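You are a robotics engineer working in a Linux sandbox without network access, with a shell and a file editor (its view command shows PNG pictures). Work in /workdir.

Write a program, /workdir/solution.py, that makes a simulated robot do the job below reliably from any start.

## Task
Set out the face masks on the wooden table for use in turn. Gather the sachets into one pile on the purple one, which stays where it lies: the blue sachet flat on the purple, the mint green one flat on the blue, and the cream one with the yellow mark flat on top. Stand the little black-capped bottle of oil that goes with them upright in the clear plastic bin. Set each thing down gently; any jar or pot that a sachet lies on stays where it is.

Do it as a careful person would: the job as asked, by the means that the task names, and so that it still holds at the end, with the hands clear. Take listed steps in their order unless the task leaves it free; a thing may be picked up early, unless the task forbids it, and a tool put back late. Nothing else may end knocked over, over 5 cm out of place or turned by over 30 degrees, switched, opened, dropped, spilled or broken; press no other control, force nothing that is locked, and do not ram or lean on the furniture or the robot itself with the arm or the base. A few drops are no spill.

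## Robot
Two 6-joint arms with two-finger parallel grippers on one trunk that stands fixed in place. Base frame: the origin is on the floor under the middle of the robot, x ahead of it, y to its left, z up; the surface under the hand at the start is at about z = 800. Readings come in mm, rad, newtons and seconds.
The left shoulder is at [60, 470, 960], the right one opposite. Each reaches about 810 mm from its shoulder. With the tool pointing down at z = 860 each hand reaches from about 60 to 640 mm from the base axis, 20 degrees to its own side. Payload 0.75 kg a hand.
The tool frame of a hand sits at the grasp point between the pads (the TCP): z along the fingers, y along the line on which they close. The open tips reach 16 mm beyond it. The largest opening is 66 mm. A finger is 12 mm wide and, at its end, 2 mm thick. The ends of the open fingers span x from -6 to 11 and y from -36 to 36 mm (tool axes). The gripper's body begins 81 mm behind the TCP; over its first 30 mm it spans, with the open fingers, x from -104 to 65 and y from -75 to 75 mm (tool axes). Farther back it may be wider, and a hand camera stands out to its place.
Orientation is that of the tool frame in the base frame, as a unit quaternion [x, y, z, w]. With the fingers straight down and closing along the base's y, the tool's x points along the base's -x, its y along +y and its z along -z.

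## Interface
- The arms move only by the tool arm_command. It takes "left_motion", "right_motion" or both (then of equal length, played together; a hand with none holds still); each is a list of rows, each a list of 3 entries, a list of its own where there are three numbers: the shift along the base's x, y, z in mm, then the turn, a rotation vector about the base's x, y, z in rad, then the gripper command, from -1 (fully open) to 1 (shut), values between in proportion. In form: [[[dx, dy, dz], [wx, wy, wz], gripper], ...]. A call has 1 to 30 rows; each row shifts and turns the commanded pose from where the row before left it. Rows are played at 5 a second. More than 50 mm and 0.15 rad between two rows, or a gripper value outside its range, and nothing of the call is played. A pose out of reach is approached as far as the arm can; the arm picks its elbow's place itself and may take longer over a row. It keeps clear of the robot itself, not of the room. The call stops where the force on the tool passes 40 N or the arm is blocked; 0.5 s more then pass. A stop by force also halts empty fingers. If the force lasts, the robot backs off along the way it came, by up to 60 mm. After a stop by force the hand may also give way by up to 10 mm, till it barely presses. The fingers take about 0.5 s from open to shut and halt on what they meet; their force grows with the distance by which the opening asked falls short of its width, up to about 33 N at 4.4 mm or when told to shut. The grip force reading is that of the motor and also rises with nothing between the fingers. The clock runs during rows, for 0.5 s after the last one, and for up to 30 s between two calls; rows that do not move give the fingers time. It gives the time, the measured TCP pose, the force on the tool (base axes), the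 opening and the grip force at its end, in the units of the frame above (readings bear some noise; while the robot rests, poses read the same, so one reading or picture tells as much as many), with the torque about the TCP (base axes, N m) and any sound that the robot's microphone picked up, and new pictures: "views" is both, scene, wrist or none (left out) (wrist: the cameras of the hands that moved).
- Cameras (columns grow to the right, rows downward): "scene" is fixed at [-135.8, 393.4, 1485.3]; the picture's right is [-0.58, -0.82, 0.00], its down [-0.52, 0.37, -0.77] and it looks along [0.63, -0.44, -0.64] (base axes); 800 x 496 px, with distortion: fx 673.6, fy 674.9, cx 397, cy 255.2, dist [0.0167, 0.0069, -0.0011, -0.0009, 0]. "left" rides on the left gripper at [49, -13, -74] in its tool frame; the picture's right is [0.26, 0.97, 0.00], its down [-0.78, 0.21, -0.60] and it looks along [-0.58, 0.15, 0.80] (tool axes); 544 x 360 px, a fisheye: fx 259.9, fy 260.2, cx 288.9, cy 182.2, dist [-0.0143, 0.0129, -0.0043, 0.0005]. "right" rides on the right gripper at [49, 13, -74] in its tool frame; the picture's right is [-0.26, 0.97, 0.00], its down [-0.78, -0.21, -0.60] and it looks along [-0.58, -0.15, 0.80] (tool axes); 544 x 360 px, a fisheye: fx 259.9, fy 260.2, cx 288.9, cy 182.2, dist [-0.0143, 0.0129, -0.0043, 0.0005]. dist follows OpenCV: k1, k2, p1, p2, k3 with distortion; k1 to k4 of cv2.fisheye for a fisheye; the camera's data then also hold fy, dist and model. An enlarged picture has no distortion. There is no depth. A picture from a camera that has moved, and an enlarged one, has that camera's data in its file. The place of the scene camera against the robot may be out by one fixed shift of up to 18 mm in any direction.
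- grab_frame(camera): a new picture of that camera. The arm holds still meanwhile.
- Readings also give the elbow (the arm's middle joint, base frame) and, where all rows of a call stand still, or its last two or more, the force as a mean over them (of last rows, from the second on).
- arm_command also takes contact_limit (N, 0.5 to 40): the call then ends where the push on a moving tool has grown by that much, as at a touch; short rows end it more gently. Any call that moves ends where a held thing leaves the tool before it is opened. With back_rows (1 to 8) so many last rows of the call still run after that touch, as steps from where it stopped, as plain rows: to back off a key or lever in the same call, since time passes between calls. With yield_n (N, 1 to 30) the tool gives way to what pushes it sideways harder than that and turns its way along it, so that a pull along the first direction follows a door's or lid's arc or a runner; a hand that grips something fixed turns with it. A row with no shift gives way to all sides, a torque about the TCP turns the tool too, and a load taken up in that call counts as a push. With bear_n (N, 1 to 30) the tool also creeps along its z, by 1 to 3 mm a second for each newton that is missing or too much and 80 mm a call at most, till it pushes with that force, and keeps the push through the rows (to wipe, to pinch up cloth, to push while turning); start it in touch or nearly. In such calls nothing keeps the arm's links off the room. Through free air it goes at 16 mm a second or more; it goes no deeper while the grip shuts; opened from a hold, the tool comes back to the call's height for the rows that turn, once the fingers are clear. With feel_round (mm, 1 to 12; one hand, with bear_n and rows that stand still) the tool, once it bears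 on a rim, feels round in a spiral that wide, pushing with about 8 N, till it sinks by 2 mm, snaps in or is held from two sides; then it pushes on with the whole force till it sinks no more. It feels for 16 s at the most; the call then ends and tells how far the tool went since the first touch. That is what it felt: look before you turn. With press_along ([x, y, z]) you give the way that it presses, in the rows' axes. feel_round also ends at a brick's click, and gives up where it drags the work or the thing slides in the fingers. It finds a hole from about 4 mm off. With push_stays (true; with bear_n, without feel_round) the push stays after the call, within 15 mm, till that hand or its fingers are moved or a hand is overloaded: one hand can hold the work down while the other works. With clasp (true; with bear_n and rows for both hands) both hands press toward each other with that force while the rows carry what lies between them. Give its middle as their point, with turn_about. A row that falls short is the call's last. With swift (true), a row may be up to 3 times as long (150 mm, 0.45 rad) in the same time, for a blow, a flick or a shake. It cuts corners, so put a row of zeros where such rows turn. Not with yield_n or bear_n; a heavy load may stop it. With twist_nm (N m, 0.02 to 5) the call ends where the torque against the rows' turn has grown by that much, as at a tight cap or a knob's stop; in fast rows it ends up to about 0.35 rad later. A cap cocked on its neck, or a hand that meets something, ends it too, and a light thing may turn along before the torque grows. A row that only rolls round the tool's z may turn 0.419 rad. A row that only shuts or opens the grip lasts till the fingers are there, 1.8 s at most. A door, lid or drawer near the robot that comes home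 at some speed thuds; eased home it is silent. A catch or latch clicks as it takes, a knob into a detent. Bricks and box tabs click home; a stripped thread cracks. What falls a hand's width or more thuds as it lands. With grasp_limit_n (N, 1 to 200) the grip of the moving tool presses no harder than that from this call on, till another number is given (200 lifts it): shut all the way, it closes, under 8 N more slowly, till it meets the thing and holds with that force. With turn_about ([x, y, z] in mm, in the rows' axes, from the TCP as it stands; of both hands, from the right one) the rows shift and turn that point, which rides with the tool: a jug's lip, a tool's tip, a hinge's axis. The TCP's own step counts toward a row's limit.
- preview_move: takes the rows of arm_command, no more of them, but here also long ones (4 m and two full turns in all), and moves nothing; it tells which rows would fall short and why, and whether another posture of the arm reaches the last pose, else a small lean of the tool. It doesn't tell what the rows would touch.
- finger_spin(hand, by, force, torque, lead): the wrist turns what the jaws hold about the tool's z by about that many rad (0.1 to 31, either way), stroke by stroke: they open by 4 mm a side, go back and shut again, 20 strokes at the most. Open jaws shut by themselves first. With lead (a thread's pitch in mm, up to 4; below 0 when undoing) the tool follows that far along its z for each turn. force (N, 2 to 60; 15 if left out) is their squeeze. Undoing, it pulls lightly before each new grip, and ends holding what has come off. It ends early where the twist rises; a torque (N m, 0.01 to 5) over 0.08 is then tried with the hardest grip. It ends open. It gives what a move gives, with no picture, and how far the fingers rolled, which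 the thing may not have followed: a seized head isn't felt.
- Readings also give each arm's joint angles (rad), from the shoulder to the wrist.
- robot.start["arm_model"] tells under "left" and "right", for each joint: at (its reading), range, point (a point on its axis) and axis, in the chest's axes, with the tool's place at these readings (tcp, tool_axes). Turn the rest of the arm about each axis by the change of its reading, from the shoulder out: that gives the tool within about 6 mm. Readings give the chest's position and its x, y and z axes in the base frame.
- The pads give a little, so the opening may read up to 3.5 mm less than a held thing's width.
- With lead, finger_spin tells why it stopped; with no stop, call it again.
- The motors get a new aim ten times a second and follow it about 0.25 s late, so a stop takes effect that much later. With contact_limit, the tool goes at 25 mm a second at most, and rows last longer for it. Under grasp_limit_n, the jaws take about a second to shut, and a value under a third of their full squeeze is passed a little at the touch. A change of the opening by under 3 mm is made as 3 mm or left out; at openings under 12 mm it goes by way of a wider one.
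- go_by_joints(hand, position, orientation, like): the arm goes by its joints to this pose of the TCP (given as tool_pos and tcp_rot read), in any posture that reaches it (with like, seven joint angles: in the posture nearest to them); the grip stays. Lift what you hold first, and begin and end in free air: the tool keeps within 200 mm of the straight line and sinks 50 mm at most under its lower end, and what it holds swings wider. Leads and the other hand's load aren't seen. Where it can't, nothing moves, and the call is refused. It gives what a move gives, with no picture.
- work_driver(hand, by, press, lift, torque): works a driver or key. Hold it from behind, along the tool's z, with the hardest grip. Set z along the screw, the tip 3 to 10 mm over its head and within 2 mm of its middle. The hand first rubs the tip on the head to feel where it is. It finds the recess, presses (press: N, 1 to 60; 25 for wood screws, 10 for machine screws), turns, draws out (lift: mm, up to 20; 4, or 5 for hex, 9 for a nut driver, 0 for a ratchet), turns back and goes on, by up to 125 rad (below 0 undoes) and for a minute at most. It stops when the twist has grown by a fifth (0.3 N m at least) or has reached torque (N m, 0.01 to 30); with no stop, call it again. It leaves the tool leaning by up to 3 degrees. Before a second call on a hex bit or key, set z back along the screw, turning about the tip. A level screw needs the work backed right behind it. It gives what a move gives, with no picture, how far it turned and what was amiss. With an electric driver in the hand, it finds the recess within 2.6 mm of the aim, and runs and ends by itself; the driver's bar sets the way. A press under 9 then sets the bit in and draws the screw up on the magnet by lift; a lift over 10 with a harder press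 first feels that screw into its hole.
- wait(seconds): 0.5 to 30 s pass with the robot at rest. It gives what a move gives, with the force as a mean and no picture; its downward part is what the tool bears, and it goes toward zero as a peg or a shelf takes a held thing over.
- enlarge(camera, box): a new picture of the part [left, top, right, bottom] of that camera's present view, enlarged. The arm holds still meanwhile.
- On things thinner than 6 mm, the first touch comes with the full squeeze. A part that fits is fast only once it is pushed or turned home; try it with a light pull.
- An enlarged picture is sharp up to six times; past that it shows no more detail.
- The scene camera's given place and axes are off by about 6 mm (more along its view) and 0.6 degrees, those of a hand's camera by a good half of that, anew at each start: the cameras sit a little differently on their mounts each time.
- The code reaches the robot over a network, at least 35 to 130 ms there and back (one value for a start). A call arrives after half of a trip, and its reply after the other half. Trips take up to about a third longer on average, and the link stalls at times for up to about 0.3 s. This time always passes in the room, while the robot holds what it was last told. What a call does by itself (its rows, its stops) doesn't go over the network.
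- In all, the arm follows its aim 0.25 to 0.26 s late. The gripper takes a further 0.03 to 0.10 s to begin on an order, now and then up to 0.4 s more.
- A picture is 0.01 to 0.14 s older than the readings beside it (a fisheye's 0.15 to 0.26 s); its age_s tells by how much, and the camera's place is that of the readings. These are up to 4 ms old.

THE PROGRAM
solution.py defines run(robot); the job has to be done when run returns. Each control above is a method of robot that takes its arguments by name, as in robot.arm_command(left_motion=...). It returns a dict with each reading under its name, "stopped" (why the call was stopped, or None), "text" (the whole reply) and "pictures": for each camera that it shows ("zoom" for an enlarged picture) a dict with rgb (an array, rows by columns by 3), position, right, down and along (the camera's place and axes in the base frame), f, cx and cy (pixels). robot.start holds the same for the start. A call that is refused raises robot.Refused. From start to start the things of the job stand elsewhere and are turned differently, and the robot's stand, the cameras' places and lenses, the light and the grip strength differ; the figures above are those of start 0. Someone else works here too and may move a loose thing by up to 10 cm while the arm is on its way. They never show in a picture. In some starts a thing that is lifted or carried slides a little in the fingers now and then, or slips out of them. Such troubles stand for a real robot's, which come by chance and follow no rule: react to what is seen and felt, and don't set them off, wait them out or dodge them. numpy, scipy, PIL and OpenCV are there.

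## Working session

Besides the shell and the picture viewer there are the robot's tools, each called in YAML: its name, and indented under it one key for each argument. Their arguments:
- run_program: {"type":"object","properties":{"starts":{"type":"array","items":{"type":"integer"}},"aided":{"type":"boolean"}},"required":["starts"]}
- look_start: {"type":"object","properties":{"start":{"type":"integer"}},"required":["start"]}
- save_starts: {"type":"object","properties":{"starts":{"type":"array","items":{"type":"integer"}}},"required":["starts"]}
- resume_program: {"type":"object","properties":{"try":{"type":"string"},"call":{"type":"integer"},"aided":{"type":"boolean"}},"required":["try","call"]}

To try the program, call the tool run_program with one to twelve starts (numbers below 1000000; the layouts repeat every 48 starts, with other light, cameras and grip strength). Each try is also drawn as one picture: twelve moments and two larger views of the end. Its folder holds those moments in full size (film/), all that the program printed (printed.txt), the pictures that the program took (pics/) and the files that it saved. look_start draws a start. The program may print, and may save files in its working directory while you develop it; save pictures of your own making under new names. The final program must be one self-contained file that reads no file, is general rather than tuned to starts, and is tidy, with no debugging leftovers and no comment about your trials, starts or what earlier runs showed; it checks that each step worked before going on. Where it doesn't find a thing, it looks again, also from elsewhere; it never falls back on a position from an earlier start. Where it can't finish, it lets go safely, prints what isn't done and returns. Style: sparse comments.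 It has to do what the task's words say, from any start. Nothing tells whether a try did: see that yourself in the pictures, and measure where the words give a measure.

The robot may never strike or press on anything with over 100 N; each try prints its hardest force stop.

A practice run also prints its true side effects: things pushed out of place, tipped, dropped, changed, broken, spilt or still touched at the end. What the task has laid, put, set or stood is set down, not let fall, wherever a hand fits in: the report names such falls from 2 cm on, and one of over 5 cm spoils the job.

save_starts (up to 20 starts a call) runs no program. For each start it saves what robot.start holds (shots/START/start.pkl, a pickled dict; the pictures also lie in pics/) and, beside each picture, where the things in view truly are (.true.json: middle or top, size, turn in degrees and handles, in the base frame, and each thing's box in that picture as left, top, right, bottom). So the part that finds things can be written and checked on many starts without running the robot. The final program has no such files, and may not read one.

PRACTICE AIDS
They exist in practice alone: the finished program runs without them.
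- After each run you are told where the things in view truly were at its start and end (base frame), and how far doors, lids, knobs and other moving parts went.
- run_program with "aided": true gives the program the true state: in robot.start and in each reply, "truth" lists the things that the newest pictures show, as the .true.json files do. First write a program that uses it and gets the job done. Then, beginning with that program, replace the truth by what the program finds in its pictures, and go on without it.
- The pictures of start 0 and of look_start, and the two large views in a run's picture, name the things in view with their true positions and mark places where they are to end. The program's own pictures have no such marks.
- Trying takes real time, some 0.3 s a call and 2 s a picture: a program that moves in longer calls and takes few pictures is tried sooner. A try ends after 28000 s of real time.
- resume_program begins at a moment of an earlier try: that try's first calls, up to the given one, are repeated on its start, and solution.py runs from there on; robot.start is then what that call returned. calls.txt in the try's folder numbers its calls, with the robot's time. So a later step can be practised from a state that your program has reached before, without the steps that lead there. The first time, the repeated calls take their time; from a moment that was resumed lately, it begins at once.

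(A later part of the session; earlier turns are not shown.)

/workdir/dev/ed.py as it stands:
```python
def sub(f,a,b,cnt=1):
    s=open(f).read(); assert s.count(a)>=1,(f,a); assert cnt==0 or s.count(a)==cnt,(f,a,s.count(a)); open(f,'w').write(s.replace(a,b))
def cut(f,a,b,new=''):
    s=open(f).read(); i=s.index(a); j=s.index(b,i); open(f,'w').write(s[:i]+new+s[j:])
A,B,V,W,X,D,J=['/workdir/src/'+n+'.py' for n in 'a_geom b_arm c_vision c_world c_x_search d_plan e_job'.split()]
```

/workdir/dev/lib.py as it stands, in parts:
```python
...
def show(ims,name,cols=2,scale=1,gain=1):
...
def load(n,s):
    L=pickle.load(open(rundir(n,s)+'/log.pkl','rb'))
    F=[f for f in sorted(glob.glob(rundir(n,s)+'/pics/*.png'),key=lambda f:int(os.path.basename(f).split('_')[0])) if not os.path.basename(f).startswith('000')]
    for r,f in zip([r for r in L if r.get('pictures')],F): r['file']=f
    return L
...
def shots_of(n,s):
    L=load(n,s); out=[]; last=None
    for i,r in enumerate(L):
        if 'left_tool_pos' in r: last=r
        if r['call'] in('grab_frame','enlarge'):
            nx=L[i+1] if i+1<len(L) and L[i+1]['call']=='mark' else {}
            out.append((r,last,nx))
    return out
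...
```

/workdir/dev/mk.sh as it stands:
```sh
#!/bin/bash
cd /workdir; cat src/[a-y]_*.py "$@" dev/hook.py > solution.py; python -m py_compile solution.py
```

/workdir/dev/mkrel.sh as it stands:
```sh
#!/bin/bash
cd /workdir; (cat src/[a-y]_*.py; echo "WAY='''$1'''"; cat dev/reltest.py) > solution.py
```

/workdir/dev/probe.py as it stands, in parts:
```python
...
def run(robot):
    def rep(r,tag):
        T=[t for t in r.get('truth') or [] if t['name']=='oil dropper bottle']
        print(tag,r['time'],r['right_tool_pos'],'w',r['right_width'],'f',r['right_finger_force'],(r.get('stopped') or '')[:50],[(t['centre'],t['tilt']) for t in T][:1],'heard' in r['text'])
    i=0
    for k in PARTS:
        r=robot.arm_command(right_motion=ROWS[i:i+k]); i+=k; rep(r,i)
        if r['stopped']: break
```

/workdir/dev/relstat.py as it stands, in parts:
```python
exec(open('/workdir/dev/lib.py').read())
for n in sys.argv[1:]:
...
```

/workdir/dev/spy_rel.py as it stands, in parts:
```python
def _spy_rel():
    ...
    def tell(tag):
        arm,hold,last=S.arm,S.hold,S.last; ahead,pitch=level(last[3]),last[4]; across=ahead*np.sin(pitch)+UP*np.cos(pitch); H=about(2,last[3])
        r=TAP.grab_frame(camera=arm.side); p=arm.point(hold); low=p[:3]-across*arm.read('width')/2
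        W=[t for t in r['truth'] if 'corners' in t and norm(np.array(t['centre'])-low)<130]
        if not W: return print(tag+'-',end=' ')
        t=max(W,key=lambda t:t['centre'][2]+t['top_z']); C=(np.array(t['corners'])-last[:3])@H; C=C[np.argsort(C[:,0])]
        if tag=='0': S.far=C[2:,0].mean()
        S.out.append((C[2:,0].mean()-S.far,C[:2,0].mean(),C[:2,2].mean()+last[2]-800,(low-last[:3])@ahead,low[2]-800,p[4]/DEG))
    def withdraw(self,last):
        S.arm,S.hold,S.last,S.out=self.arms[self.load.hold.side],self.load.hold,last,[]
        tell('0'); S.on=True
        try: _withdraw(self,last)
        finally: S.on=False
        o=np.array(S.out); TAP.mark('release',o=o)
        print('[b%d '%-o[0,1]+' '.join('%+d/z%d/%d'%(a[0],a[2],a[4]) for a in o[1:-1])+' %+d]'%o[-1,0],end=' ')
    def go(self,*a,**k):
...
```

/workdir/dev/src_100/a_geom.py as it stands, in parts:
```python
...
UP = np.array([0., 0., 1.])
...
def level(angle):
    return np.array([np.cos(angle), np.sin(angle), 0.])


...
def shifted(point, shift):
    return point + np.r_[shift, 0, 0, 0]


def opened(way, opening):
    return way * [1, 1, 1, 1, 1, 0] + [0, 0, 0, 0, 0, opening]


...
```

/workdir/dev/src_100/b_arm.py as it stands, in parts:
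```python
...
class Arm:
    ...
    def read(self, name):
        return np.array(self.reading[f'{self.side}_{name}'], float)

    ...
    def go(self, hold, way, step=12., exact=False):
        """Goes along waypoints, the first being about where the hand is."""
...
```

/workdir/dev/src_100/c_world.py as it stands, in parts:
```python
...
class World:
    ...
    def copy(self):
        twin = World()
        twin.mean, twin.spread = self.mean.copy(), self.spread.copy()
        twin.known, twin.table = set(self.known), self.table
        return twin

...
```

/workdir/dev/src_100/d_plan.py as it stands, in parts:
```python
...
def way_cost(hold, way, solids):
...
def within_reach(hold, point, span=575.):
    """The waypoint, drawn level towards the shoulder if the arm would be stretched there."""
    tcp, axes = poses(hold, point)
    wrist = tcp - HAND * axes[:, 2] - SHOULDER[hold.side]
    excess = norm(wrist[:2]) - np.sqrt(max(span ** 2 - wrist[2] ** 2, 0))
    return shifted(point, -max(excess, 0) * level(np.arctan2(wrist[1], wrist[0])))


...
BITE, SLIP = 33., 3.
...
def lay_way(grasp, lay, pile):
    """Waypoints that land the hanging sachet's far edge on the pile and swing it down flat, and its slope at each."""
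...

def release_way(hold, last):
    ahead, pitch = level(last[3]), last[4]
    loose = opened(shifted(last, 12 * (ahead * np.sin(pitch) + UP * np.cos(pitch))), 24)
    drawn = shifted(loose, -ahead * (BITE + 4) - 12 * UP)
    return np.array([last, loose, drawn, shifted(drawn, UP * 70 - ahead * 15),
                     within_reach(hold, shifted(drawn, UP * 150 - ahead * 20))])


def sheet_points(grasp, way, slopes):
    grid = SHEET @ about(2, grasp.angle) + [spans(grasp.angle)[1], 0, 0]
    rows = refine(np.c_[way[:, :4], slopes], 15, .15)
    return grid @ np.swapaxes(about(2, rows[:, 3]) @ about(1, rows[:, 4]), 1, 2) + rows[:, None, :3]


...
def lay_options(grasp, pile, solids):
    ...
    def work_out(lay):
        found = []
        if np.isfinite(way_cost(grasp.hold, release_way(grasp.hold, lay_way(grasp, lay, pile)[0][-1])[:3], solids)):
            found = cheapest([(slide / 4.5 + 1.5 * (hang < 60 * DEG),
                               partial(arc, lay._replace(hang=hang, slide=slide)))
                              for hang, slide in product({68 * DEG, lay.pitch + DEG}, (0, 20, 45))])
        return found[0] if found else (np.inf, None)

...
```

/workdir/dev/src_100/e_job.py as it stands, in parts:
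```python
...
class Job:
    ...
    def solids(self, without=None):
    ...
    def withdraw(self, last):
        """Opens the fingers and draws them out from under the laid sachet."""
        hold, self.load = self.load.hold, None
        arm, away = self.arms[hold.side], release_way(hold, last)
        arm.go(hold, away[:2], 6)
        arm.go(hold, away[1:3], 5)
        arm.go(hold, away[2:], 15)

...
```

```bash
cd /workdir && time python dev/tplan.py > /tmp/plan_old.txt && python - <<'E'
exec(open('/workdir/dev/ed.py').read())
cut(D,'def release_way(','def sheet_points','''def release_way(hold, last):
    """Waypoints that open, sink so that the sachet does not ride along on the lower finger, draw back and rise."""
    ahead, pitch = level(last[3]), last[4]
    loose = opened(shifted(last, 12 * (ahead * np.sin(pitch) + UP * np.cos(pitch))), 24)
    sunk, drawn = shifted(loose, -ahead * 4 - 18 * UP), shifted(loose, -ahead * (BITE + 4) - 18 * UP)
    return np.array([last, loose, sunk, drawn, shifted(drawn, UP * 75 - ahead * 15),
                     within_reach(hold, shifted(drawn, UP * 155 - ahead * 20))])


''')
sub(D,'lay_way(grasp, lay, pile)[0][-1])[:3], solids)','lay_way(grasp, lay, pile)[0][-1])[:4], solids)')
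sub(J,'''        arm.go(hold, away[1:3], 5)
        arm.go(hold, away[2:], 15)''','''        arm.go(hold, away[1:3], 4)
        arm.go(hold, away[2:4], 5)
        arm.go(hold, away[3:], 15)''')
E
time python dev/tplan.py > /tmp/plan_new.txt; python - <<'E'
import re
for a,b in zip(open('/tmp/plan_old.txt'),open('/tmp/plan_new.txt')):
    for i,(x,y) in enumerate(zip(a.strip().split('|')[1:],b.strip().split('|')[1:])):
        f=lambda t:re.sub(r' c\d+| d-?\d+/-?\d+','',t).strip(); c=lambda t:int(re.search(r' c(\d+)',t)[1]) if 'NONE' not in t else 999
        if f(x)!=f(y) or c(y)>c(x)+2: print(a[:2],i,x.strip(),'=>',y.strip())
E
```

```text
Still running in the background as job /tmp/bash_jobs.1000/eca522a6f82f (pid 21738).
real	6m4.043s
user	11m53.722s
sys	0m0.175s
```

```bash
cat /tmp/bash_jobs.1000/eca522a6f82f/stdout
```

```text
 0 0 ld f  0 h  +0 p20/70 > +46 a40 p57/68 s45 c69 o26 d13/2 => ld f166 h -14 p20/70 > +56 a64 p67/68 s45 c73 d1/-4
 0 1 lu f114 h -66 p20/70 > -64 a 4 p47/48 s 0 c30 o26 d50/4 => lu f114 h -66 p20/70 > -64 a 4 p38/39 s 0 c31 o26 d50/4
 1 1 lu f 90 h -90 p20/70 > -69 a81 p47/48 s 0 c9 d49/36 => lu f 90 h -90 p20/70 > -69 a81 p57/58 s 0 c9 d49/35
 2 0 lu f102 h -78 p20/70 >  +6 a83 p67/68 s20 c31 o12 d13/10 => ld f  0 h  +0 p20/70 >  +6 a 5 p57/58 s 0 c34 o12 d26/2
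 3 0 lu f102 h -78 p20/70 >  +4 a16 p67/68 s 0 c22 d23/17 => ld f  0 h  +0 p20/70 > +24 a74 p47/48 s 0 c22 o12 d23/23
 3 1 lu f 90 h -90 p20/70 >  +4 a 4 p57/58 s 0 c9 d50/45 => lu f 90 h -90 p20/70 >  +4 a 4 p57/58 s 0 c10 o12 d50/46
 5 0 ru f 90 h +90 p20/70 > +37 a41 p47/48 s 0 c13 d11/11 => ru f 90 h +90 p20/70 > +37 a41 p57/58 s20 c15 d29/23
 5 1 lu f 90 h -90 p20/70 > -12 a 8 p57/58 s 0 c9 d50/35 => lu f 90 h -90 p20/70 > -52 a48 p57/58 s 0 c13 o12 d50/34
 6 0 ld f  0 h  +0 p20/70 > +39 a46 p57/58 s 0 c29 o12 d11/11 => ld f  0 h  +0 p20/70 > +49 a56 p67/68 s20 c34 d11/11
 7 0 ru f102 h+102 p20/70 > +30 a18 p67/68 s 0 c20 o12 d35/19 => ru f102 h+102 p20/70 > +30 a18 p67/68 s 0 c24 o12 d35/19
 7 2 lu f 90 h -90 p20/70 > -26 a26 p57/58 s 0 c7 d17/17 => lu f 90 h -90 p20/70 > -76 a76 p38/39 s 0 c8 d41/33
 8 1 lu f 90 h -90 p20/70 >  +0 a16 p57/58 s 0 c9 d50/50 => lu f 90 h -90 p20/70 >  +0 a16 p57/58 s 0 c10 o12 d50/50
 9 0 ld f144 h -36 p20/70 >  -9 a 1 p57/58 s 0 c27 d41/14 => lu f102 h -78 p20/70 >  -9 a41 p67/68 s 0 c33 o12 d25/15
10 1 lu f102 h -78 p20/70 > -68 a60 p47/48 s 0 c11 d50/19 => lu f102 h -78 p20/70 > -68 a60 p38/39 s 0 c11 d50/20
11 0 lu f102 h -78 p20/70 > -49 a 8 p57/58 s 0 c21 d50/13 => ld f  0 h  +0 p20/70 >  +1 a20 p47/48 s 0 c26 o20 d45/45
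12 2 lu f 90 h -90 p20/70 > -13 a 7 p57/58 s 0 c5 d50/28 => lu f 90 h -90 p20/70 >  -3 a 3 p57/58 s 0 c6 d44/40
14 1 lu f 90 h -90 p20/70 > -76 a74 p57/58 s 0 c10 d34/14 => lu f 90 h -90 p20/70 > -66 a84 p38/39 s 0 c12 o12 d31/31
16 0 lu f102 h -78 p20/70 > -50 a74 p57/58 s 0 c22 d32/32 => lu f102 h -78 p20/70 > -60 a64 p57/58 s20 c30 o12 d50/50
17 1 lu f 90 h -90 p20/70 > -11 a 1 p57/58 s 0 c9 d49/12 => lu f 90 h -90 p20/70 > -51 a41 p57/58 s 0 c15 d50/8
18 1 lu f 90 h -90 p20/70 > -64 a23 p47/48 s 0 c5 d29/29 => lu f 90 h -90 p20/70 > -54 a33 p47/48 s 0 c6 d26/26
19 0 rd f  0 h  +0 p20/70 >  +2 a34 p38/39 s 0 c10 d50/50 => rd f  0 h  +0 p20/70 > +12 a24 p47/48 s 0 c11 d50/46
20 0 ru f 90 h +90 p20/70 > +26 a59 p47/48 s 0 c9 d24/25 => ru f 90 h +90 p20/70 > +26 a59 p47/48 s 0 c12 d24/25
21 0 ld f  0 h  +0 p20/70 >  -7 a21 p47/48 s 0 c29 o20 d41/13 => ld f  0 h  +0 p20/70 >  -7 a21 p57/58 s 0 c31 o20 d42/12
21 1 lu f102 h -78 p20/70 > -97 a 9 p57/58 s 0 c12 d24/6 => lu f114 h -66 p20/70 > -77 a17 p38/39 s 0 c15 d34/3
21 2 lu f 90 h -90 p20/70 > -97 a21 p57/58 s 0 c6 d35/35 => lu f 90 h -90 p20/70 > -77 a41 p47/48 s 0 c7 d48/47
22 0 ld f166 h -14 p16/70 > +11 a 7 p38/39 s 0 c21 d19/18 => ld f166 h -14 p16/70 >  +1 a17 p38/39 s 0 c21 d33/26
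23 0 ru f 90 h +90 p20/70 > +34 a82 p47/48 s20 c14 d33/29 => rd f  0 h  +0 p20/70 > +24 a18 p38/39 s 0 c15 d35/35
23 1 lu f 90 h -90 p20/70 > -50 a 2 p47/48 s 0 c10 d39/39 => lu f 90 h -90 p20/70 > -40 a 8 p57/58 s20 c10 d49/44
28 0 ru f 90 h +90 p20/70 > +13 a61 p47/48 s 0 c9 d50/40 => rd f  0 h  +0 p20/70 >  -7 a 9 p38/39 s 0 c10 d50/50
29 0 ru f 90 h +90 p20/70 > +34 a10 p38/39 s45 c30 d47/25 => lu f102 h -78 p20/70 >  -6 a62 p47/48 s20 c30 o20 d49/31
31 0 ru f102 h+102 p20/70 > +21 a32 p47/48 s 0 c9 d34/32 => ru f102 h+102 p20/70 > +21 a32 p47/48 s 0 c12 d34/32
33 0 ld f166 h -14 p20/70 >  +5 a15 p38/39 s20 c26 d17/19 => lu f102 h -78 p20/70 >  +5 a49 p47/48 s45 c40 o12 d19/10
34 0 lu f102 h -78 p20/70 > -50 a 9 p57/58 s 0 c24 o12 d27/12 => lu f102 h -78 p20/70 > -10 a31 p57/58 s 0 c29 o20 d13/11
36 1 lu f 90 h -90 p20/70 >-103 a 5 p47/68 s 0 c6 d50/13 => lu f 90 h -90 p20/70 >-103 a 5 p38/68 s 0 c8 d50/14
36 2 lu f 90 h -90 p20/70 >-103 a 5 p47/48 s 0 c6 d50/13 => lu f 90 h -90 p20/70 >-103 a 5 p57/58 s 0 c8 d50/12
38 0 lu f102 h -78 p20/70 > -46 a 6 p57/58 s 0 c17 d21/21 => lu f102 h -78 p20/70 >  -6 a34 p57/58 s 0 c19 d27/22
39 1 lu f 90 h -90 p20/70 > -50 a 3 p57/58 s 0 c6 d50/28 => lu f 90 h -90 p20/70 > -40 a13 p57/58 s 0 c9 o12 d50/23
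39 2 lu f 90 h -90 p20/70 > -50 a 3 p57/58 s 0 c5 d50/28 => lu f 90 h -90 p20/70 > -40 a13 p57/58 s 0 c5 d50/15
40 0 ru f 90 h +90 p20/70 > +85 a 5 p38/39 s 0 c7 o13 d50/50 => ru f 90 h +90 p20/70 > +75 a 5 p38/39 s 0 c9 o12 d50/50
41 0 ru f 90 h +90 p20/70 > +31 a 7 p47/48 s 0 c8 d13/13 => ru f 90 h +90 p20/70 > +41 a 3 p57/58 s20 c10 d34/27
44 0 lu f102 h -78 p20/70 >  -1 a17 p47/48 s 0 c27 d25/11 => lu f102 h -78 p20/70 >  -1 a17 p47/48 s20 c28 o12 d24/11
44 1 lu f102 h -78 p20/70 > -51 a67 p47/48 s 0 c16 d23/23 => lu f102 h -78 p20/70 > -51 a67 p38/39 s 0 c16 o12 d29/29
45 0 ru f 90 h +90 p20/70 > +26 a 1 p38/39 s20 c18 d30/28 => ld f166 h -14 p20/70 >  +3 a82 p38/39 s 0 c24 o12 d48/45
46 1 lu f 90 h -90 p20/70 > -61 a61 p57/58 s 0 c10 d50/25 => lu f 90 h -90 p20/70 > -61 a61 p38/39 s 0 c11 d50/26
```

```bash
cd /workdir && cp dev/src_100/*.py src/ && python - <<'E'
exec(open('/workdir/dev/ed.py').read())
cut(D,'def release_way(','def sheet_points','''def release_way(hold, last, sink=0, drop=12):
    ahead, pitch = level(last[3]), last[4]
    loose = opened(shifted(last, 12 * (ahead * np.sin(pitch) + UP * np.cos(pitch))), 24)
    drawn = shifted(loose, -ahead * (BITE + 4) - drop * UP)
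    return np.array([last, loose, shifted(loose, -sink * (UP + ahead / 5)), drawn, shifted(drawn, UP * 70 - ahead * 15),
                     within_reach(hold, shifted(drawn, UP * 150 - ahead * 20))])


def plan_release(hold, last, solids):
    """The open hand sinks as far as there is room, or the sachet may ride along on the lower finger."""
    ways = {depths: release_way(hold, last, *depths) for depths in ((0, 12), (12, 12), (18, 12), (18, 18))}
    return ways[min(ways, key=lambda depths: way_cost(hold, ways[depths], solids) - sum(depths) / 3)]


''')
sub(D,'lay_way(grasp, lay, pile)[0][-1])[:3], solids)','lay_way(grasp, lay, pile)[0][-1])[:4], solids)')
sub(J,'''        arm, away = self.arms[hold.side], release_way(hold, last)
        arm.go(hold, away[:2], 6)
        arm.go(hold, away[1:3], 5)
        arm.go(hold, away[2:], 15)''','''        arm, away = self.arms[hold.side], plan_release(hold, last, self.solids())
        arm.go(hold, away[:2], 6)
        arm.go(hold, away[1:4], 5)
        arm.go(hold, away[3:], 15)''')
E
dev/mkrel.sh "move(-18*UP-3.6*ahead,24); move(-33.4*ahead+6*UP,24); move(70*UP-15*ahead,24,15)"
```

```text
(no output)
```

resume_program:
  try: "101_start647"
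  call: 100
  aided: true

```text
start 647: the program ran to its end; ended at 217 s after 7 calls; force stops 0; side effects: none; picture: runs/116_start647/film.png
truly, at the start (base frame, mm): oil dropper bottle middle [348.0, -10.0, 840.0], turned -90.0 degrees; clear organiser bin top [519.0, -202.0, 803.0], turned 160.0 degrees; face mask sachet middle [318.0, -150.0, 897.0], turned -90.0 degrees; face mask sachet middle [577.0, 31.0, 802.0], turned -48.0 degrees; face mask sachet middle [528.0, 200.0, 855.0], turned -90.0 degrees; face mask sachet middle [328.0, 130.0, 855.0], turned -90.0 degrees; cotton bud pot middle [318.0, -150.0, 847.0], turned -90.0 degrees; lid middle [348.0, -10.0, 874.0], turned -90.0 degrees; clay mask jar middle [328.0, 130.0, 825.0], turned -90.0 degrees; face cream jar middle [528.0, 200.0, 825.0], turned -90.0 degrees; clear organiser bin middle [519.0, -202.0, 837.0], turned 160.0 degrees
truly, at the end (base frame, mm): oil dropper bottle middle [348.0, -10.0, 840.0], turned -90.0 degrees; clear organiser bin top [519.0, -202.0, 803.0], turned 160.0 degrees; face mask sachet middle [575.0, 22.0, 807.0]; face mask sachet middle [577.0, 31.0, 802.0], turned -48.0 degrees; face mask sachet middle [570.0, 24.0, 811.0]; face mask sachet middle [328.0, 130.0, 855.0], turned -90.0 degrees; lid middle [528.0, 198.0, 848.0], turned -90.0 degrees; face cream jar middle [528.0, 198.0, 825.0], turned -90.0 degrees; lid middle [348.0, -10.0, 874.0], turned -90.0 degrees; clay mask jar middle [328.0, 130.0, 825.0], turned -90.0 degrees; clear organiser bin middle [519.0, -202.0, 837.0], turned 160.0 degrees; cotton bud pot middle [318.0, -150.0, 847.0], turned -90.0 degrees
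p45 0 far 65 near -33,z57 tip -8,z41; > far 67 near -37,z40 tip -12,z24; > far 72 near -40,z11 tip -45,z28; > far 72 near -40,z11 tip -62,z98;
```

```bash
cd /workdir && dev/mkrel.sh "move(-12*UP-2.4*ahead,24); move(-34.6*ahead,24); move(70*UP-15*ahead,24,15)"
```

```text
(no output)
```

resume_program:
  try: "101_start647"
  call: 100
  aided: true

```text
start 647: the program ran to its end; ended at 217 s after 7 calls; force stops 0; side effects: face mask sachet was let fall 3 cm into its place; picture: runs/117_start647/film.png
truly, at the start (base frame, mm): oil dropper bottle middle [348.0, -10.0, 840.0], turned -90.0 degrees; clear organiser bin top [519.0, -202.0, 803.0], turned 160.0 degrees; face mask sachet middle [318.0, -150.0, 897.0], turned -90.0 degrees; face mask sachet middle [577.0, 31.0, 802.0], turned -48.0 degrees; face mask sachet middle [528.0, 200.0, 855.0], turned -90.0 degrees; face mask sachet middle [328.0, 130.0, 855.0], turned -90.0 degrees; cotton bud pot middle [318.0, -150.0, 847.0], turned -90.0 degrees; lid middle [348.0, -10.0, 874.0], turned -90.0 degrees; clay mask jar middle [328.0, 130.0, 825.0], turned -90.0 degrees; face cream jar middle [528.0, 200.0, 825.0], turned -90.0 degrees; clear organiser bin middle [519.0, -202.0, 837.0], turned 160.0 degrees
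truly, at the end (base frame, mm): oil dropper bottle middle [348.0, -10.0, 840.0], turned -90.0 degrees; clear organiser bin top [519.0, -202.0, 803.0], turned 160.0 degrees; face mask sachet middle [566.0, 31.0, 807.0]; face mask sachet middle [577.0, 31.0, 802.0], turned -48.0 degrees; face mask sachet middle [545.0, 54.0, 810.0]; face mask sachet middle [328.0, 130.0, 855.0], turned -90.0 degrees; lid middle [528.0, 198.0, 848.0], turned -90.0 degrees; face cream jar middle [528.0, 198.0, 825.0], turned -90.0 degrees; lid middle [348.0, -10.0, 874.0], turned -90.0 degrees; clay mask jar middle [328.0, 130.0, 825.0], turned -90.0 degrees; clear organiser bin middle [519.0, -202.0, 837.0], turned 160.0 degrees; cotton bud pot middle [318.0, -150.0, 847.0], turned -90.0 degrees
p45 0 far 65 near -33,z57 tip -8,z41; > far 67 near -35,z46 tip -11,z30; > far 35 near -68,z46 tip -46,z28; > far 33 near -79,z6 tip -60,z99;
```

```bash
cd /workdir && cp dev/final_100.py solution.py
```

```text
(no output)
```

```bash
cd /workdir && python - <<'E'
exec(open('/workdir/dev/ed.py').read())
sub(D,'((0, 12), (12, 12), (18, 12), (18, 18))','((0, 12), (17, 12), (22, 12), (22, 17))')
s=open('dev/spy_rel.py').read()
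s=s.replace("if not W: return print(tag+'-',end=' ')","if not W: return")
s=s.replace("""print('[b%d '%-o[0,1]+' '.join('%+d/z%d/%d'%(a[0],a[2],a[4]) for a in o[1:-1])+' %+d]'%o[-1,0],end=' ')""",
"""w=plan_release(S.hold,last,self.solids()); print('[s%d/%d b%d %+d %+d z%d/%d]'%(round(w[1,2]-w[2,2]),round(w[1,2]-w[3,2]),-o[0,1],o[1,0],o[2,0],o[2,2],o[2,4]) if len(o)>2 else '[]',end=' ')""")
open('dev/spy_rel.py','w').write(s)
E
dev/mk.sh dev/spy.py dev/spy_rel.py
```

```text
(no output)
```

run_program:
  starts: [540,548,581,585,68,500,377,647,628,629,327,337]
  aided: true

```text
start 540: the program ran to its end; ended at 258 s after 144 calls; force stops 0; side effects: none; picture: runs/118_start540/film.png
truly, at the start (base frame, mm): oil dropper bottle middle [400.0, -8.0, 840.0], turned -90.0 degrees; clear organiser bin top [521.0, -216.0, 803.0], turned -11.0 degrees; face mask sachet middle [370.0, -148.0, 897.0], turned -90.0 degrees; face mask sachet middle [520.0, 44.0, 802.0], turned 174.0 degrees; face mask sachet middle [580.0, 202.0, 855.0], turned -90.0 degrees; face mask sachet middle [380.0, 132.0, 855.0], turned -90.0 degrees; cotton bud pot middle [370.0, -148.0, 847.0], turned -90.0 degrees; lid middle [400.0, -8.0, 874.0], turned -90.0 degrees; clay mask jar middle [380.0, 132.0, 825.0], turned -90.0 degrees; clear organiser bin middle [521.0, -216.0, 837.0], turned -11.0 degrees; face cream jar middle [580.0, 202.0, 825.0], turned -90.0 degrees
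truly, at the end (base frame, mm): oil dropper bottle middle [400.0, -8.0, 840.0], turned -90.0 degrees; clear organiser bin top [521.0, -216.0, 803.0], turned -11.0 degrees; face mask sachet middle [541.0, 31.0, 806.0]; face mask sachet middle [520.0, 44.0, 803.0]; face mask sachet middle [539.0, 35.0, 810.0]; face mask sachet middle [527.0, 40.0, 814.0]
views 5
bl ru f90 p20 >+57 p47/48 s0 o12 [s22/17 b23 +5 +0 z12/16] (-17 1 t-1) 
mi lu f90 p20 >-3 p57/58 s20 o12 [s22/17 b25 +8 +8 z11/20] (-4 1 t0) 
cr lu f90 p20 >-13 p57/58 s0 [s22/17 b28 +6 +8 z14/29] (-6 0 t-6) Done: the sachets are piled and the bottle stands in the bin.
M237

start 548: the program ran to its end; ended at 260 s after 148 calls; force stops 0; side effects: none; picture: runs/118_start548/film.png
truly, at the start (base frame, mm): oil dropper bottle middle [344.0, -10.0, 840.0], turned -90.0 degrees; clear organiser bin top [506.0, -200.0, 803.0], turned 69.0 degrees; face mask sachet middle [314.0, -150.0, 897.0], turned -90.0 degrees; face mask sachet middle [546.0, 29.0, 802.0], turned -33.0 degrees; face mask sachet middle [524.0, 200.0, 855.0], turned -90.0 degrees; face mask sachet middle [324.0, 130.0, 855.0], turned -90.0 degrees; cotton bud pot middle [314.0, -150.0, 847.0], turned -90.0 degrees; lid middle [344.0, -10.0, 874.0], turned -90.0 degrees; clay mask jar middle [324.0, 130.0, 825.0], turned -90.0 degrees; clear organiser bin middle [506.0, -200.0, 837.0], turned 69.0 degrees; face cream jar middle [524.0, 200.0, 825.0], turned -90.0 degrees
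truly, at the end (base frame, mm): oil dropper bottle middle [344.0, -10.0, 840.0], turned -90.0 degrees; clear organiser bin top [506.0, -200.0, 803.0], turned 69.0 degrees; face mask sachet middle [557.0, 31.0, 806.0]; face mask sachet middle [546.0, 29.0, 802.0], turned -33.0 degrees; face mask sachet middle [542.0, 49.0, 811.0]; face mask sachet middle [534.0, 49.0, 814.0]
views 7
bl ru f90 p20 >+35 p47/48 s0 [s17/12 b24 +12 +16 z6/20] (10 5 t9) 
mi lu f90 p20 ~88 >-51 p57/58 s0 [s22/17 b15 +9 -2 z15/21] (-24 1 t-1) 
cr lu f90 p20 >-31 p57/58 s0 [s22/17 b17 +6 +0 z13/27] (-16 4 t0) Done: the sachets are piled and the bottle stands in the bin.
M238

start 581: the program ran to its end; ended at 259 s after 151 calls; force stops 0; side effects: none; picture: runs/118_start581/film.png
truly, at the start (base frame, mm): oil dropper bottle middle [348.0, -10.0, 840.0], turned -90.0 degrees; clear organiser bin top [512.0, -211.0, 803.0], turned 71.0 degrees; face mask sachet middle [318.0, -150.0, 897.0], turned -90.0 degrees; face mask sachet middle [532.0, 44.0, 802.0], turned 176.0 degrees; face mask sachet middle [528.0, 200.0, 855.0], turned -90.0 degrees; face mask sachet middle [328.0, 130.0, 855.0], turned -90.0 degrees; cotton bud pot middle [318.0, -150.0, 847.0], turned -90.0 degrees; lid middle [348.0, -10.0, 874.0], turned -90.0 degrees; clay mask jar middle [328.0, 130.0, 825.0], turned -90.0 degrees; clear organiser bin middle [512.0, -211.0, 837.0], turned 71.0 degrees; face cream jar middle [528.0, 200.0, 825.0], turned -90.0 degrees
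truly, at the end (base frame, mm): oil dropper bottle middle [348.0, -10.0, 840.0], turned -90.0 degrees; clear organiser bin top [512.0, -211.0, 803.0], turned 71.0 degrees; face mask sachet middle [553.0, 50.0, 806.0]; face mask sachet middle [537.0, 45.0, 803.0]; face mask sachet middle [540.0, 49.0, 810.0]; face mask sachet middle [542.0, 54.0, 814.0]; dial middle [-50.0, -720.0, 868.0], turned to 0.0 degrees (shut 0.0, open 355.0)
truly, parts that move: dial turns from 0 (shut) to 355 (open) degrees: 0 at the start, 0 to 0 on the way, 0 at the end
views 6
bl ru f90 p20 >+37 p47/48 s0 [s22/12 b21 +7 +10 z7/20] (4 4 t2) 
mi lu f90 p20 ~80 >-11 p57/58 s0 [s17/12 b21 +11 +15 z10/26] (-4 2 t-2) 
cr lu f90 p20 >-12 p57/58 s0 [s22/17 b13 +4 +8 z14/28] (-1 8 t9) Done: the sachets are piled and the bottle stands in the bin.
M239

start 585: the program ran to its end; ended at 241 s after 142 calls; force stops 0; side effects: none; picture: runs/118_start585/film.png
truly, at the start (base frame, mm): oil dropper bottle middle [400.0, 56.0, 840.0], turned -90.0 degrees; clear organiser bin top [530.0, -134.0, 803.0], turned 0.0 degrees; face mask sachet middle [370.0, -84.0, 897.0], turned -90.0 degrees; face mask sachet middle [527.0, 90.0, 802.0], turned 118.0 degrees; face mask sachet middle [580.0, 266.0, 855.0], turned -90.0 degrees; face mask sachet middle [380.0, 196.0, 855.0], turned -90.0 degrees; cotton bud pot middle [370.0, -84.0, 847.0], turned -90.0 degrees; lid middle [400.0, 56.0, 874.0], turned -90.0 degrees; clay mask jar middle [380.0, 196.0, 825.0], turned -90.0 degrees; clear organiser bin middle [530.0, -134.0, 837.0], turned 0.0 degrees
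truly, at the end (base frame, mm): oil dropper bottle middle [400.0, 56.0, 840.0], turned -90.0 degrees; clear organiser bin top [530.0, -134.0, 803.0], turned 0.0 degrees; face mask sachet middle [539.0, 90.0, 806.0]; face mask sachet middle [525.0, 86.0, 803.0]; face mask sachet middle [532.0, 92.0, 810.0]; face mask sachet middle [532.0, 92.0, 814.0]; lid middle [380.0, 195.0, 848.0], turned -90.0 degrees
views 5
bl ru f90 p20 >+40 p47/48 s20 o12 [s22/17 b19 +9 +12 z8/13] (5 4 t1) 
mi lu f78 p29 >-78 p38/39 s0 [s22/17 b13 +0 +0 z11/20] (-5 -1 t-14) 
cr lu f90 p20 >-58 p38/68 s0 [s22/17 b22 +3 +8 z15/23] (-2 4 t2) Done: the sachets are piled and the bottle stands in the bin.
M240

start 68: the program ran to its end; ended at 283 s after 159 calls; force stops 0; side effects: none; picture: runs/118_start68/film.png
truly, at the start (base frame, mm): oil dropper bottle middle [344.0, -10.0, 840.0], turned -90.0 degrees; clear organiser bin top [506.0, -200.0, 803.0], turned 69.0 degrees; face mask sachet middle [314.0, -150.0, 897.0], turned -90.0 degrees; face mask sachet middle [546.0, 29.0, 802.0], turned -33.0 degrees; face mask sachet middle [524.0, 200.0, 855.0], turned -90.0 degrees; face mask sachet middle [324.0, 130.0, 855.0], turned -90.0 degrees; cotton bud pot middle [314.0, -150.0, 847.0], turned -90.0 degrees; clay mask jar middle [324.0, 130.0, 825.0], turned -90.0 degrees; lid middle [344.0, -10.0, 874.0], turned -90.0 degrees; clear organiser bin middle [506.0, -200.0, 837.0], turned 69.0 degrees; face cream jar middle [524.0, 200.0, 825.0], turned -90.0 degrees
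truly, at the end (base frame, mm): oil dropper bottle middle [344.0, -10.0, 840.0], turned -90.0 degrees; clear organiser bin top [506.0, -200.0, 803.0], turned 69.0 degrees; face mask sachet middle [560.0, 32.0, 807.0]; face mask sachet middle [546.0, 29.0, 802.0], turned -33.0 degrees; face mask sachet middle [553.0, 32.0, 811.0]; face mask sachet middle [547.0, 34.0, 815.0]
views 10
bl ru f90 p20 >+26 p47/48 s0 [s17/12 b23 +7 +18 z7/21] (13 6 t3) 
mi lu f90 p20 >-51 p57/58 s0 [s22/17 b17 +8 +12 z11/21] (-5 0 t1) 
cr lu f90 p20 >-21 p47/48 s0 [s22/17 b17 +2 +1 z15/28] (-8 5 t4) Done: the sachets are piled and the bottle stands in the bin.
M242

start 500: the program ran to its end; ended at 268 s after 159 calls; force stops 0; side effects: none; picture: runs/118_start500/film.png
truly, at the start (base frame, mm): oil dropper bottle middle [344.0, -10.0, 840.0], turned -90.0 degrees; clear organiser bin top [506.0, -200.0, 803.0], turned 69.0 degrees; face mask sachet middle [314.0, -150.0, 897.0], turned -90.0 degrees; face mask sachet middle [546.0, 29.0, 802.0], turned -33.0 degrees; face mask sachet middle [524.0, 200.0, 855.0], turned -90.0 degrees; face mask sachet middle [324.0, 130.0, 855.0], turned -90.0 degrees; lid middle [344.0, -10.0, 874.0], turned -90.0 degrees; cotton bud pot middle [314.0, -150.0, 847.0], turned -90.0 degrees; clay mask jar middle [324.0, 130.0, 825.0], turned -90.0 degrees; clear organiser bin middle [506.0, -200.0, 837.0], turned 69.0 degrees
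truly, at the end (base frame, mm): oil dropper bottle middle [344.0, -10.0, 840.0], turned -90.0 degrees; clear organiser bin top [506.0, -200.0, 803.0], turned 69.0 degrees; face mask sachet middle [549.0, 35.0, 807.0]; face mask sachet middle [546.0, 29.0, 802.0], turned -33.0 degrees; face mask sachet middle [551.0, 29.0, 811.0]; face mask sachet middle [547.0, 26.0, 815.0]
views 8
bl ru f90 p20 >+26 p47/48 s0 [s17/12 b22 +7 +11 z7/23] (5 4 t1) 
mi lu f90 p20 ~93 >-51 p57/58 s0 [s22/17 b17 +8 +14 z11/25] (4 1 t2) 
cr lu f90 p20 ~136 >-22 p47/48 s0 [s22/17 b23 +4 +9 z15/27] (-1 -3 t-1) Done: the sachets are piled and the bottle stands in the bin.
M241

start 377: the program ran to its end; ended at 253 s after 147 calls; force stops 0; side effects: face mask sachet was let fall 2 cm into its place; picture: runs/118_start377/film.png
truly, at the start (base frame, mm): oil dropper bottle middle [383.0, -60.0, 840.0], turned -90.0 degrees; clear organiser bin top [526.0, -259.0, 803.0], turned -158.0 degrees; face mask sachet middle [353.0, -200.0, 897.0], turned -90.0 degrees; face mask sachet middle [586.0, -9.0, 802.0], turned -142.0 degrees; face mask sachet middle [563.0, 150.0, 855.0], turned -90.0 degrees; face mask sachet middle [363.0, 80.0, 855.0], turned -90.0 degrees; lid middle [383.0, -60.0, 874.0], turned -90.0 degrees; cotton bud pot middle [353.0, -200.0, 847.0], turned -90.0 degrees; clay mask jar middle [363.0, 80.0, 825.0], turned -90.0 degrees; clear organiser bin middle [526.0, -259.0, 837.0], turned -158.0 degrees
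truly, at the end (base frame, mm): oil dropper bottle middle [383.0, -60.0, 840.0], turned -90.0 degrees; clear organiser bin top [526.0, -259.0, 803.0], turned -158.0 degrees; face mask sachet middle [538.0, -1.0, 806.0]; face mask sachet middle [586.0, -9.0, 803.0]; face mask sachet middle [562.0, 0.0, 810.0]; face mask sachet middle [569.0, 1.0, 814.0]; cotton bud pot middle [353.0, -200.0, 847.0], turned -90.0 degrees; dial middle [0.0, -770.0, 868.0], turned to 0.0 degrees (shut 0.0, open 355.0)
truly, parts that move: dial turns from 0 (shut) to 355 (open) degrees: 0 at the start, 0 to 0 on the way, 0 at the end
views 7
bl ru f90 p20 >+31 p47/48 s0 [s17/12 b25 +6 -6 z17/21] <bl0.37 w0.04?63>(-38 32 t37) 
mi lu f90 p20 >-63 p47/48 s0 [s22/17 b23 +2 +3 z10/23] (-7 1 t5) 
cr lu f90 p20 >-52 p47/48 s0 [s22/17 b25 +3 +5 z14/29] (-8 -1 t-1) Done: the sachets are piled and the bottle stands in the bin.
M244

start 647: the program ran to its end; ended at 270 s after 147 calls; force stops 0; side effects: none; picture: runs/118_start647/film.png
truly, at the start (base frame, mm): oil dropper bottle middle [348.0, -10.0, 840.0], turned -90.0 degrees; clear organiser bin top [519.0, -202.0, 803.0], turned 160.0 degrees; face mask sachet middle [318.0, -150.0, 897.0], turned -90.0 degrees; face mask sachet middle [577.0, 31.0, 802.0], turned -48.0 degrees; face mask sachet middle [528.0, 200.0, 855.0], turned -90.0 degrees; face mask sachet middle [328.0, 130.0, 855.0], turned -90.0 degrees; cotton bud pot middle [318.0, -150.0, 847.0], turned -90.0 degrees; lid middle [348.0, -10.0, 874.0], turned -90.0 degrees; clay mask jar middle [328.0, 130.0, 825.0], turned -90.0 degrees; face cream jar middle [528.0, 200.0, 825.0], turned -90.0 degrees; clear organiser bin middle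 [519.0, -202.0, 837.0], turned 160.0 degrees
truly, at the end (base frame, mm): oil dropper bottle middle [348.0, -10.0, 840.0], turned -90.0 degrees; clear organiser bin top [519.0, -202.0, 803.0], turned 160.0 degrees; face mask sachet middle [580.0, 27.0, 807.0]; face mask sachet middle [577.0, 31.0, 802.0], turned -48.0 degrees; face mask sachet middle [579.0, 27.0, 811.0]; face mask sachet middle [578.0, 29.0, 815.0]
views 8
bl rd f0 p20 <bl0.44 w0.00?33><bl0.43 w0.00?36>>+24 p38/39 s0 [s22/17 b32 +4 +7 z7/17] (-2 -3 t-1) 
mi lu f90 p20 >-50 p47/48 s0 [s22/17 b18 +4 +7 z12/22] (2 -1 t7) 
cr lu f90 p20 >-20 p47/48 s0 [s22/17 b23 +7 +8 z15/25] (-1 0 t1) Done: the sachets are piled and the bottle stands in the bin.
M244

start 628: the program ran to its end; ended at 249 s after 150 calls; force stops 0; side effects: none; picture: runs/118_start628/film.png
truly, at the start (base frame, mm): oil dropper bottle middle [450.0, 66.0, 840.0], turned -90.0 degrees; face mask sachet middle [420.0, -74.0, 897.0], turned -90.0 degrees; face mask sachet middle [615.0, 119.0, 802.0], turned 141.0 degrees; face mask sachet middle [630.0, 276.0, 855.0], turned -90.0 degrees; face mask sachet middle [430.0, 206.0, 855.0], turned -90.0 degrees; cotton bud pot middle [420.0, -74.0, 847.0], turned -90.0 degrees; lid middle [450.0, 66.0, 874.0], turned -90.0 degrees; clay mask jar middle [430.0, 206.0, 825.0], turned -90.0 degrees; clear organiser bin middle [564.0, -148.0, 837.0], turned -175.0 degrees; face cream jar middle [630.0, 276.0, 825.0], turned -90.0 degrees
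truly, at the end (base frame, mm): oil dropper bottle middle [450.0, 66.0, 840.0], turned -90.0 degrees; clear organiser bin top [564.0, -148.0, 803.0], turned -175.0 degrees; face mask sachet middle [616.0, 97.0, 807.0]; face mask sachet middle [615.0, 119.0, 802.0], turned 141.0 degrees; face mask sachet middle [616.0, 105.0, 811.0]; face mask sachet middle [612.0, 110.0, 815.0]; lid middle [430.0, 203.0, 848.0], turned -89.0 degrees; dial middle [0.0, -770.0, 868.0], turned to 0.0 degrees (shut 0.0, open 355.0)
truly, parts that move: dial turns from 0 (shut) to 355 (open) degrees: 0 at the start, 0 to 0 on the way, 0 at the end
views 5
bl lu f102 p20 >-2 p47/48 s0 o20 [s22/17 b19 +9 -2 z12/17] (-14 -6 t-5) 
mi lu f90 p24 >-62 p38/39 s0 [s22/17 b19 +5 +9 z11/23] (4 -1 t-2) 
cr lu f90 p20 >-52 p47/48 s0 ~129 [s22/17 b17 +4 +7 z15/34] (-2 -3 t-4) Done: the sachets are piled and the bottle stands in the bin.
M237

start 629: the program ran to its end; ended at 251 s after 142 calls; force stops 0; side effects: none; picture: runs/118_start629/film.png
truly, at the start (base frame, mm): oil dropper bottle middle [348.0, -10.0, 840.0], turned -90.0 degrees; clear organiser bin top [512.0, -211.0, 803.0], turned 71.0 degrees; face mask sachet middle [318.0, -150.0, 897.0], turned -90.0 degrees; face mask sachet middle [532.0, 44.0, 802.0], turned 176.0 degrees; face mask sachet middle [528.0, 200.0, 855.0], turned -90.0 degrees; face mask sachet middle [328.0, 130.0, 855.0], turned -90.0 degrees; clay mask jar middle [328.0, 130.0, 825.0], turned -90.0 degrees; lid middle [348.0, -10.0, 874.0], turned -90.0 degrees; cotton bud pot middle [318.0, -150.0, 847.0], turned -90.0 degrees; face cream jar middle [528.0, 200.0, 825.0], turned -90.0 degrees; clear organiser bin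 middle [512.0, -211.0, 837.0], turned 71.0 degrees
truly, at the end (base frame, mm): oil dropper bottle middle [348.0, -10.0, 840.0], turned -90.0 degrees; face mask sachet middle [519.0, 26.0, 807.0]; face mask sachet middle [532.0, 44.0, 802.0], turned 176.0 degrees; face mask sachet middle [525.0, 35.0, 811.0]; face mask sachet middle [527.0, 39.0, 815.0]; dial middle [-50.0, -720.0, 868.0], turned to 0.0 degrees (shut 0.0, open 355.0)
truly, parts that move: dial turns from 0 (shut) to 355 (open) degrees: 0 at the start, 0 to 0 on the way, 0 at the end
views 6
bl ru f90 p20 >+37 p47/48 s0 [s22/12 b26 +7 +0 z17/21] (-21 -4 t-2) 
mi lu f90 p20 >-63 p47/48 s0 [s22/17 b22 +5 +9 z10/22] (-2 -2 t1) 
cr lu f90 p20 >-13 p57/58 s0 [s22/17 b22 +6 +10 z14/27] (-3 0 t-1) Done: the sachets are piled and the bottle stands in the bin.
M243

start 327: the program ran to its end; ended at 282 s after 159 calls; force stops 0; side effects: none; picture: runs/118_start327/film.png
truly, at the start (base frame, mm): oil dropper bottle middle [348.0, -10.0, 840.0], turned -90.0 degrees; clear organiser bin top [517.0, -160.0, 803.0], turned -95.0 degrees; face mask sachet middle [318.0, -150.0, 897.0], turned -90.0 degrees; face mask sachet middle [556.0, 58.0, 802.0], turned 127.0 degrees; face mask sachet middle [528.0, 200.0, 855.0], turned -90.0 degrees; face mask sachet middle [328.0, 130.0, 855.0], turned -90.0 degrees; clay mask jar middle [328.0, 130.0, 825.0], turned -90.0 degrees; cotton bud pot middle [318.0, -150.0, 847.0], turned -90.0 degrees; lid middle [348.0, -10.0, 874.0], turned -90.0 degrees; face cream jar middle [528.0, 200.0, 825.0], turned -90.0 degrees; clear organiser bin middle [517.0, -160.0, 837.0], turned -95.0 degrees
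truly, at the end (base frame, mm): oil dropper bottle middle [348.0, -10.0, 840.0], turned -90.0 degrees; clear organiser bin top [517.0, -160.0, 803.0], turned -95.0 degrees; face mask sachet middle [532.0, 44.0, 806.0]; face mask sachet middle [556.0, 58.0, 802.0], turned 127.0 degrees; face mask sachet middle [545.0, 50.0, 810.0]; face mask sachet middle [547.0, 51.0, 814.0]
views 10
bl ru f90 p20 >+36 p47/48 s20 o12 [s17/12 b22 +7 -6 z19/26] (-16 3 t6) 
mi lu f90 p20 >-51 p57/58 s0 [s22/17 b23 +8 +11 z10/23] (-2 -3 t2) 
cr lu f90 p20 >-50 p57/58 s0 [s22/17 b24 +8 +10 z13/26] (-1 -4 t-1) Done: the sachets are piled and the bottle stands in the bin.
M242

start 337: the program ran to its end; ended at 104 s after 57 calls; force stops 0; side effects: mask blueberry on the floor; mask blueberry was dropped, not set down; face mask sachet was let fall 85 cm into its place; picture: runs/118_start337/film.png
truly, at the start (base frame, mm): oil dropper bottle middle [400.0, 49.0, 840.0], turned -90.0 degrees; clear organiser bin top [535.0, -164.0, 803.0], turned 178.0 degrees; face mask sachet middle [370.0, -91.0, 897.0], turned -90.0 degrees; face mask sachet middle [559.0, 69.0, 802.0], turned -168.0 degrees; face mask sachet middle [580.0, 259.0, 855.0], turned -90.0 degrees; face mask sachet middle [380.0, 189.0, 855.0], turned -90.0 degrees; cotton bud pot middle [370.0, -91.0, 847.0], turned -90.0 degrees; lid middle [400.0, 49.0, 874.0], turned -90.0 degrees; clay mask jar middle [380.0, 189.0, 825.0], turned -90.0 degrees; clear organiser bin middle [535.0, -164.0, 837.0], turned 178.0 degrees
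truly, at the end (base frame, mm): oil dropper bottle middle [400.0, 49.0, 840.0], turned -90.0 degrees; clear organiser bin top [535.0, -164.0, 803.0], turned 178.0 degrees; face mask sachet middle [221.0, -246.0, 3.0]; face mask sachet middle [557.0, 67.0, 803.0]; face mask sachet middle [580.0, 259.0, 855.0], turned -90.0 degrees; face mask sachet middle [380.0, 189.0, 855.0], turned -90.0 degrees; lid middle [400.0, 49.0, 874.0], turned -90.0 degrees; cotton bud pot middle [370.0, -91.0, 847.0], turned -90.0 degrees; clear organiser bin middle [535.0, -164.0, 837.0], turned 178.0 degrees; lid middle [580.0, 259.0, 848.0], turned -90.0 degrees; face cream jar middle [580.0, 259.0, 825.0], turned -90.0 degrees
views 5
bl ru f90 p20 >+36 p47/48 s20    arm.go(hold, away[1:4], 5)
    ~~~~~~^^^^^^^^^^^^^^^^^^^^
  File "solution.py", line 1746, in go
    if S.on: tell('s')
             ~~~~^^^^^
  File "solution.py", line 1736, in tell
    S.out.append((C[2:,0].mean()-S.far,C[:2,0].mean(),C[:2,2].mean()+last[2]-800,(low-last[:3])@ahead,low[2]-800,p[4]/DEG))
                                 ^^^^^
AttributeError: 'S' object has no attribute 'far'

M213
```

```bash
cd /workdir && cp dev/final_100.py solution.py
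```

```text
(no output)
```

```bash
cd /workdir && python - <<'E'
exec(open('/workdir/dev/lib.py').read())
L=load(118,337); ims=[]
for r in L:
    if r['call']=='mark': 
        if r['tag']!='look' and r['n']>0: print('   ',r['tag'],r.get('grasp'))
        continue
    if r['n']<24: continue
    if r['call']=='grab_frame':
        T=[t['centre'] for t in r.get('truth',[]) if 'sachet' in t['name'] and 'corners' in t]
        print(r['n'],'pic',T)
        im=cv2.imread(r['file'])[:,:,::-1].astype(float); im=np.clip(im*105/im.mean(),0,255).astype(np.uint8).copy(); cv2.putText(im,str(r['n']),(4,18),0,.6,(255,255,0),2); ims.append(im)
    else: print(r['n'],r['call'][:4],len(r['kw'].get('right_motion',[])),r['time'],r['right_tool_pos'],r['right_width'],r['right_finger_force'],(r['stopped'] or '')[:70],[l for l in r['text'].split('\n') if 'sound' in l or 'heard' in l])
show(ims[-9:],'a',cols=3,scale=.9)
E
```

```text
    pick (1.5707963267948966, 0.3490658503988659, 1.2217304763960306, np.float64(15.000000057500003))
24 wait 0 57.6 [378.9, -181.4, 976.8] 45.0 0.0  []
25 pic []
26 arm_ 6 59.9 [379.3, -172.7, 916.1] 45.0 0.1  []
27 arm_ 1 60.7 [380.0, -173.9, 916.5] 45.0 0.1  []
28 wait 0 61.8 [379.9, -174.1, 916.9] 45.0 0.1  []
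29 pic []
30 arm_ 4 63.5 [378.8, -143.0, 917.4] 45.0 0.1  []
31 arm_ 5 65.2 [378.9, -147.1, 930.8] 14.1 0.0  []
32 arm_ 1 66.8 [379.0, -147.1, 931.2] 0.9 31.5  []
33 arm_ 1 67.6 [379.5, -146.8, 931.6] 8.0 0.0  []
34 arm_ 1 69.5 [379.4, -146.9, 931.8] 2.5 2.8  []
35 wait 0 70.6 [379.7, -146.6, 932.4] 0.9 31.1  []
36 arm_ 6 72.9 [379.3, -167.0, 925.7] 2.7 0.2  []
37 arm_ 9 75.3 [378.6, -143.5, 912.1] 46.0 0.1  []
38 arm_ 1 76.2 [379.0, -143.3, 912.0] 46.0 0.1  []
39 arm_ 6 78.0 [378.5, -147.1, 932.6] 13.9 0.0  []
40 arm_ 1 79.0 [379.5, -146.9, 933.5] 1.7 0.0  []
41 wait 0 80.1 [379.6, -146.9, 933.8] 1.7 0.1  []
42 arm_ 20 84.7 [367.4, -116.1, 1034.6] 1.7 0.0  []
43 wait 0 85.8 [367.3, -115.3, 1035.1] 1.7 0.0  []
44 pic [[221.0, -246.0, 3.0]]
45 arm_ 15 89.8 [508.5, 25.0, 1021.0] 1.7 0.1  []
46 wait 0 90.9 [508.9, 25.2, 1021.3] 1.7 0.1  []
47 pic [[221.0, -246.0, 3.0]]
48 arm_ 7 93.4 [522.8, 39.0, 947.7] 1.7 0.1  []
49 wait 0 94.5 [523.1, 39.5, 948.0] 1.7 0.0  []
50 pic [[221.0, -246.0, 3.0]]
51 arm_ 17 98.9 [526.9, 41.3, 854.1] 1.7 0.0  []
52 arm_ 1 99.7 [526.3, 39.4, 848.7] 1.7 0.0  []
53 pic [[221.0, -246.0, 3.0]]
54 arm_ 2 100.9 [531.6, 44.6, 852.9] 24.3 0.1  []
55 pic [[221.0, -246.0, 3.0]]
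56 arm_ 12 104.0 [503.4, 21.9, 837.2] 24.3 0.0  []
57 pic [[221.0, -246.0, 3.0], [557.0, 67.0, 803.0]]
```

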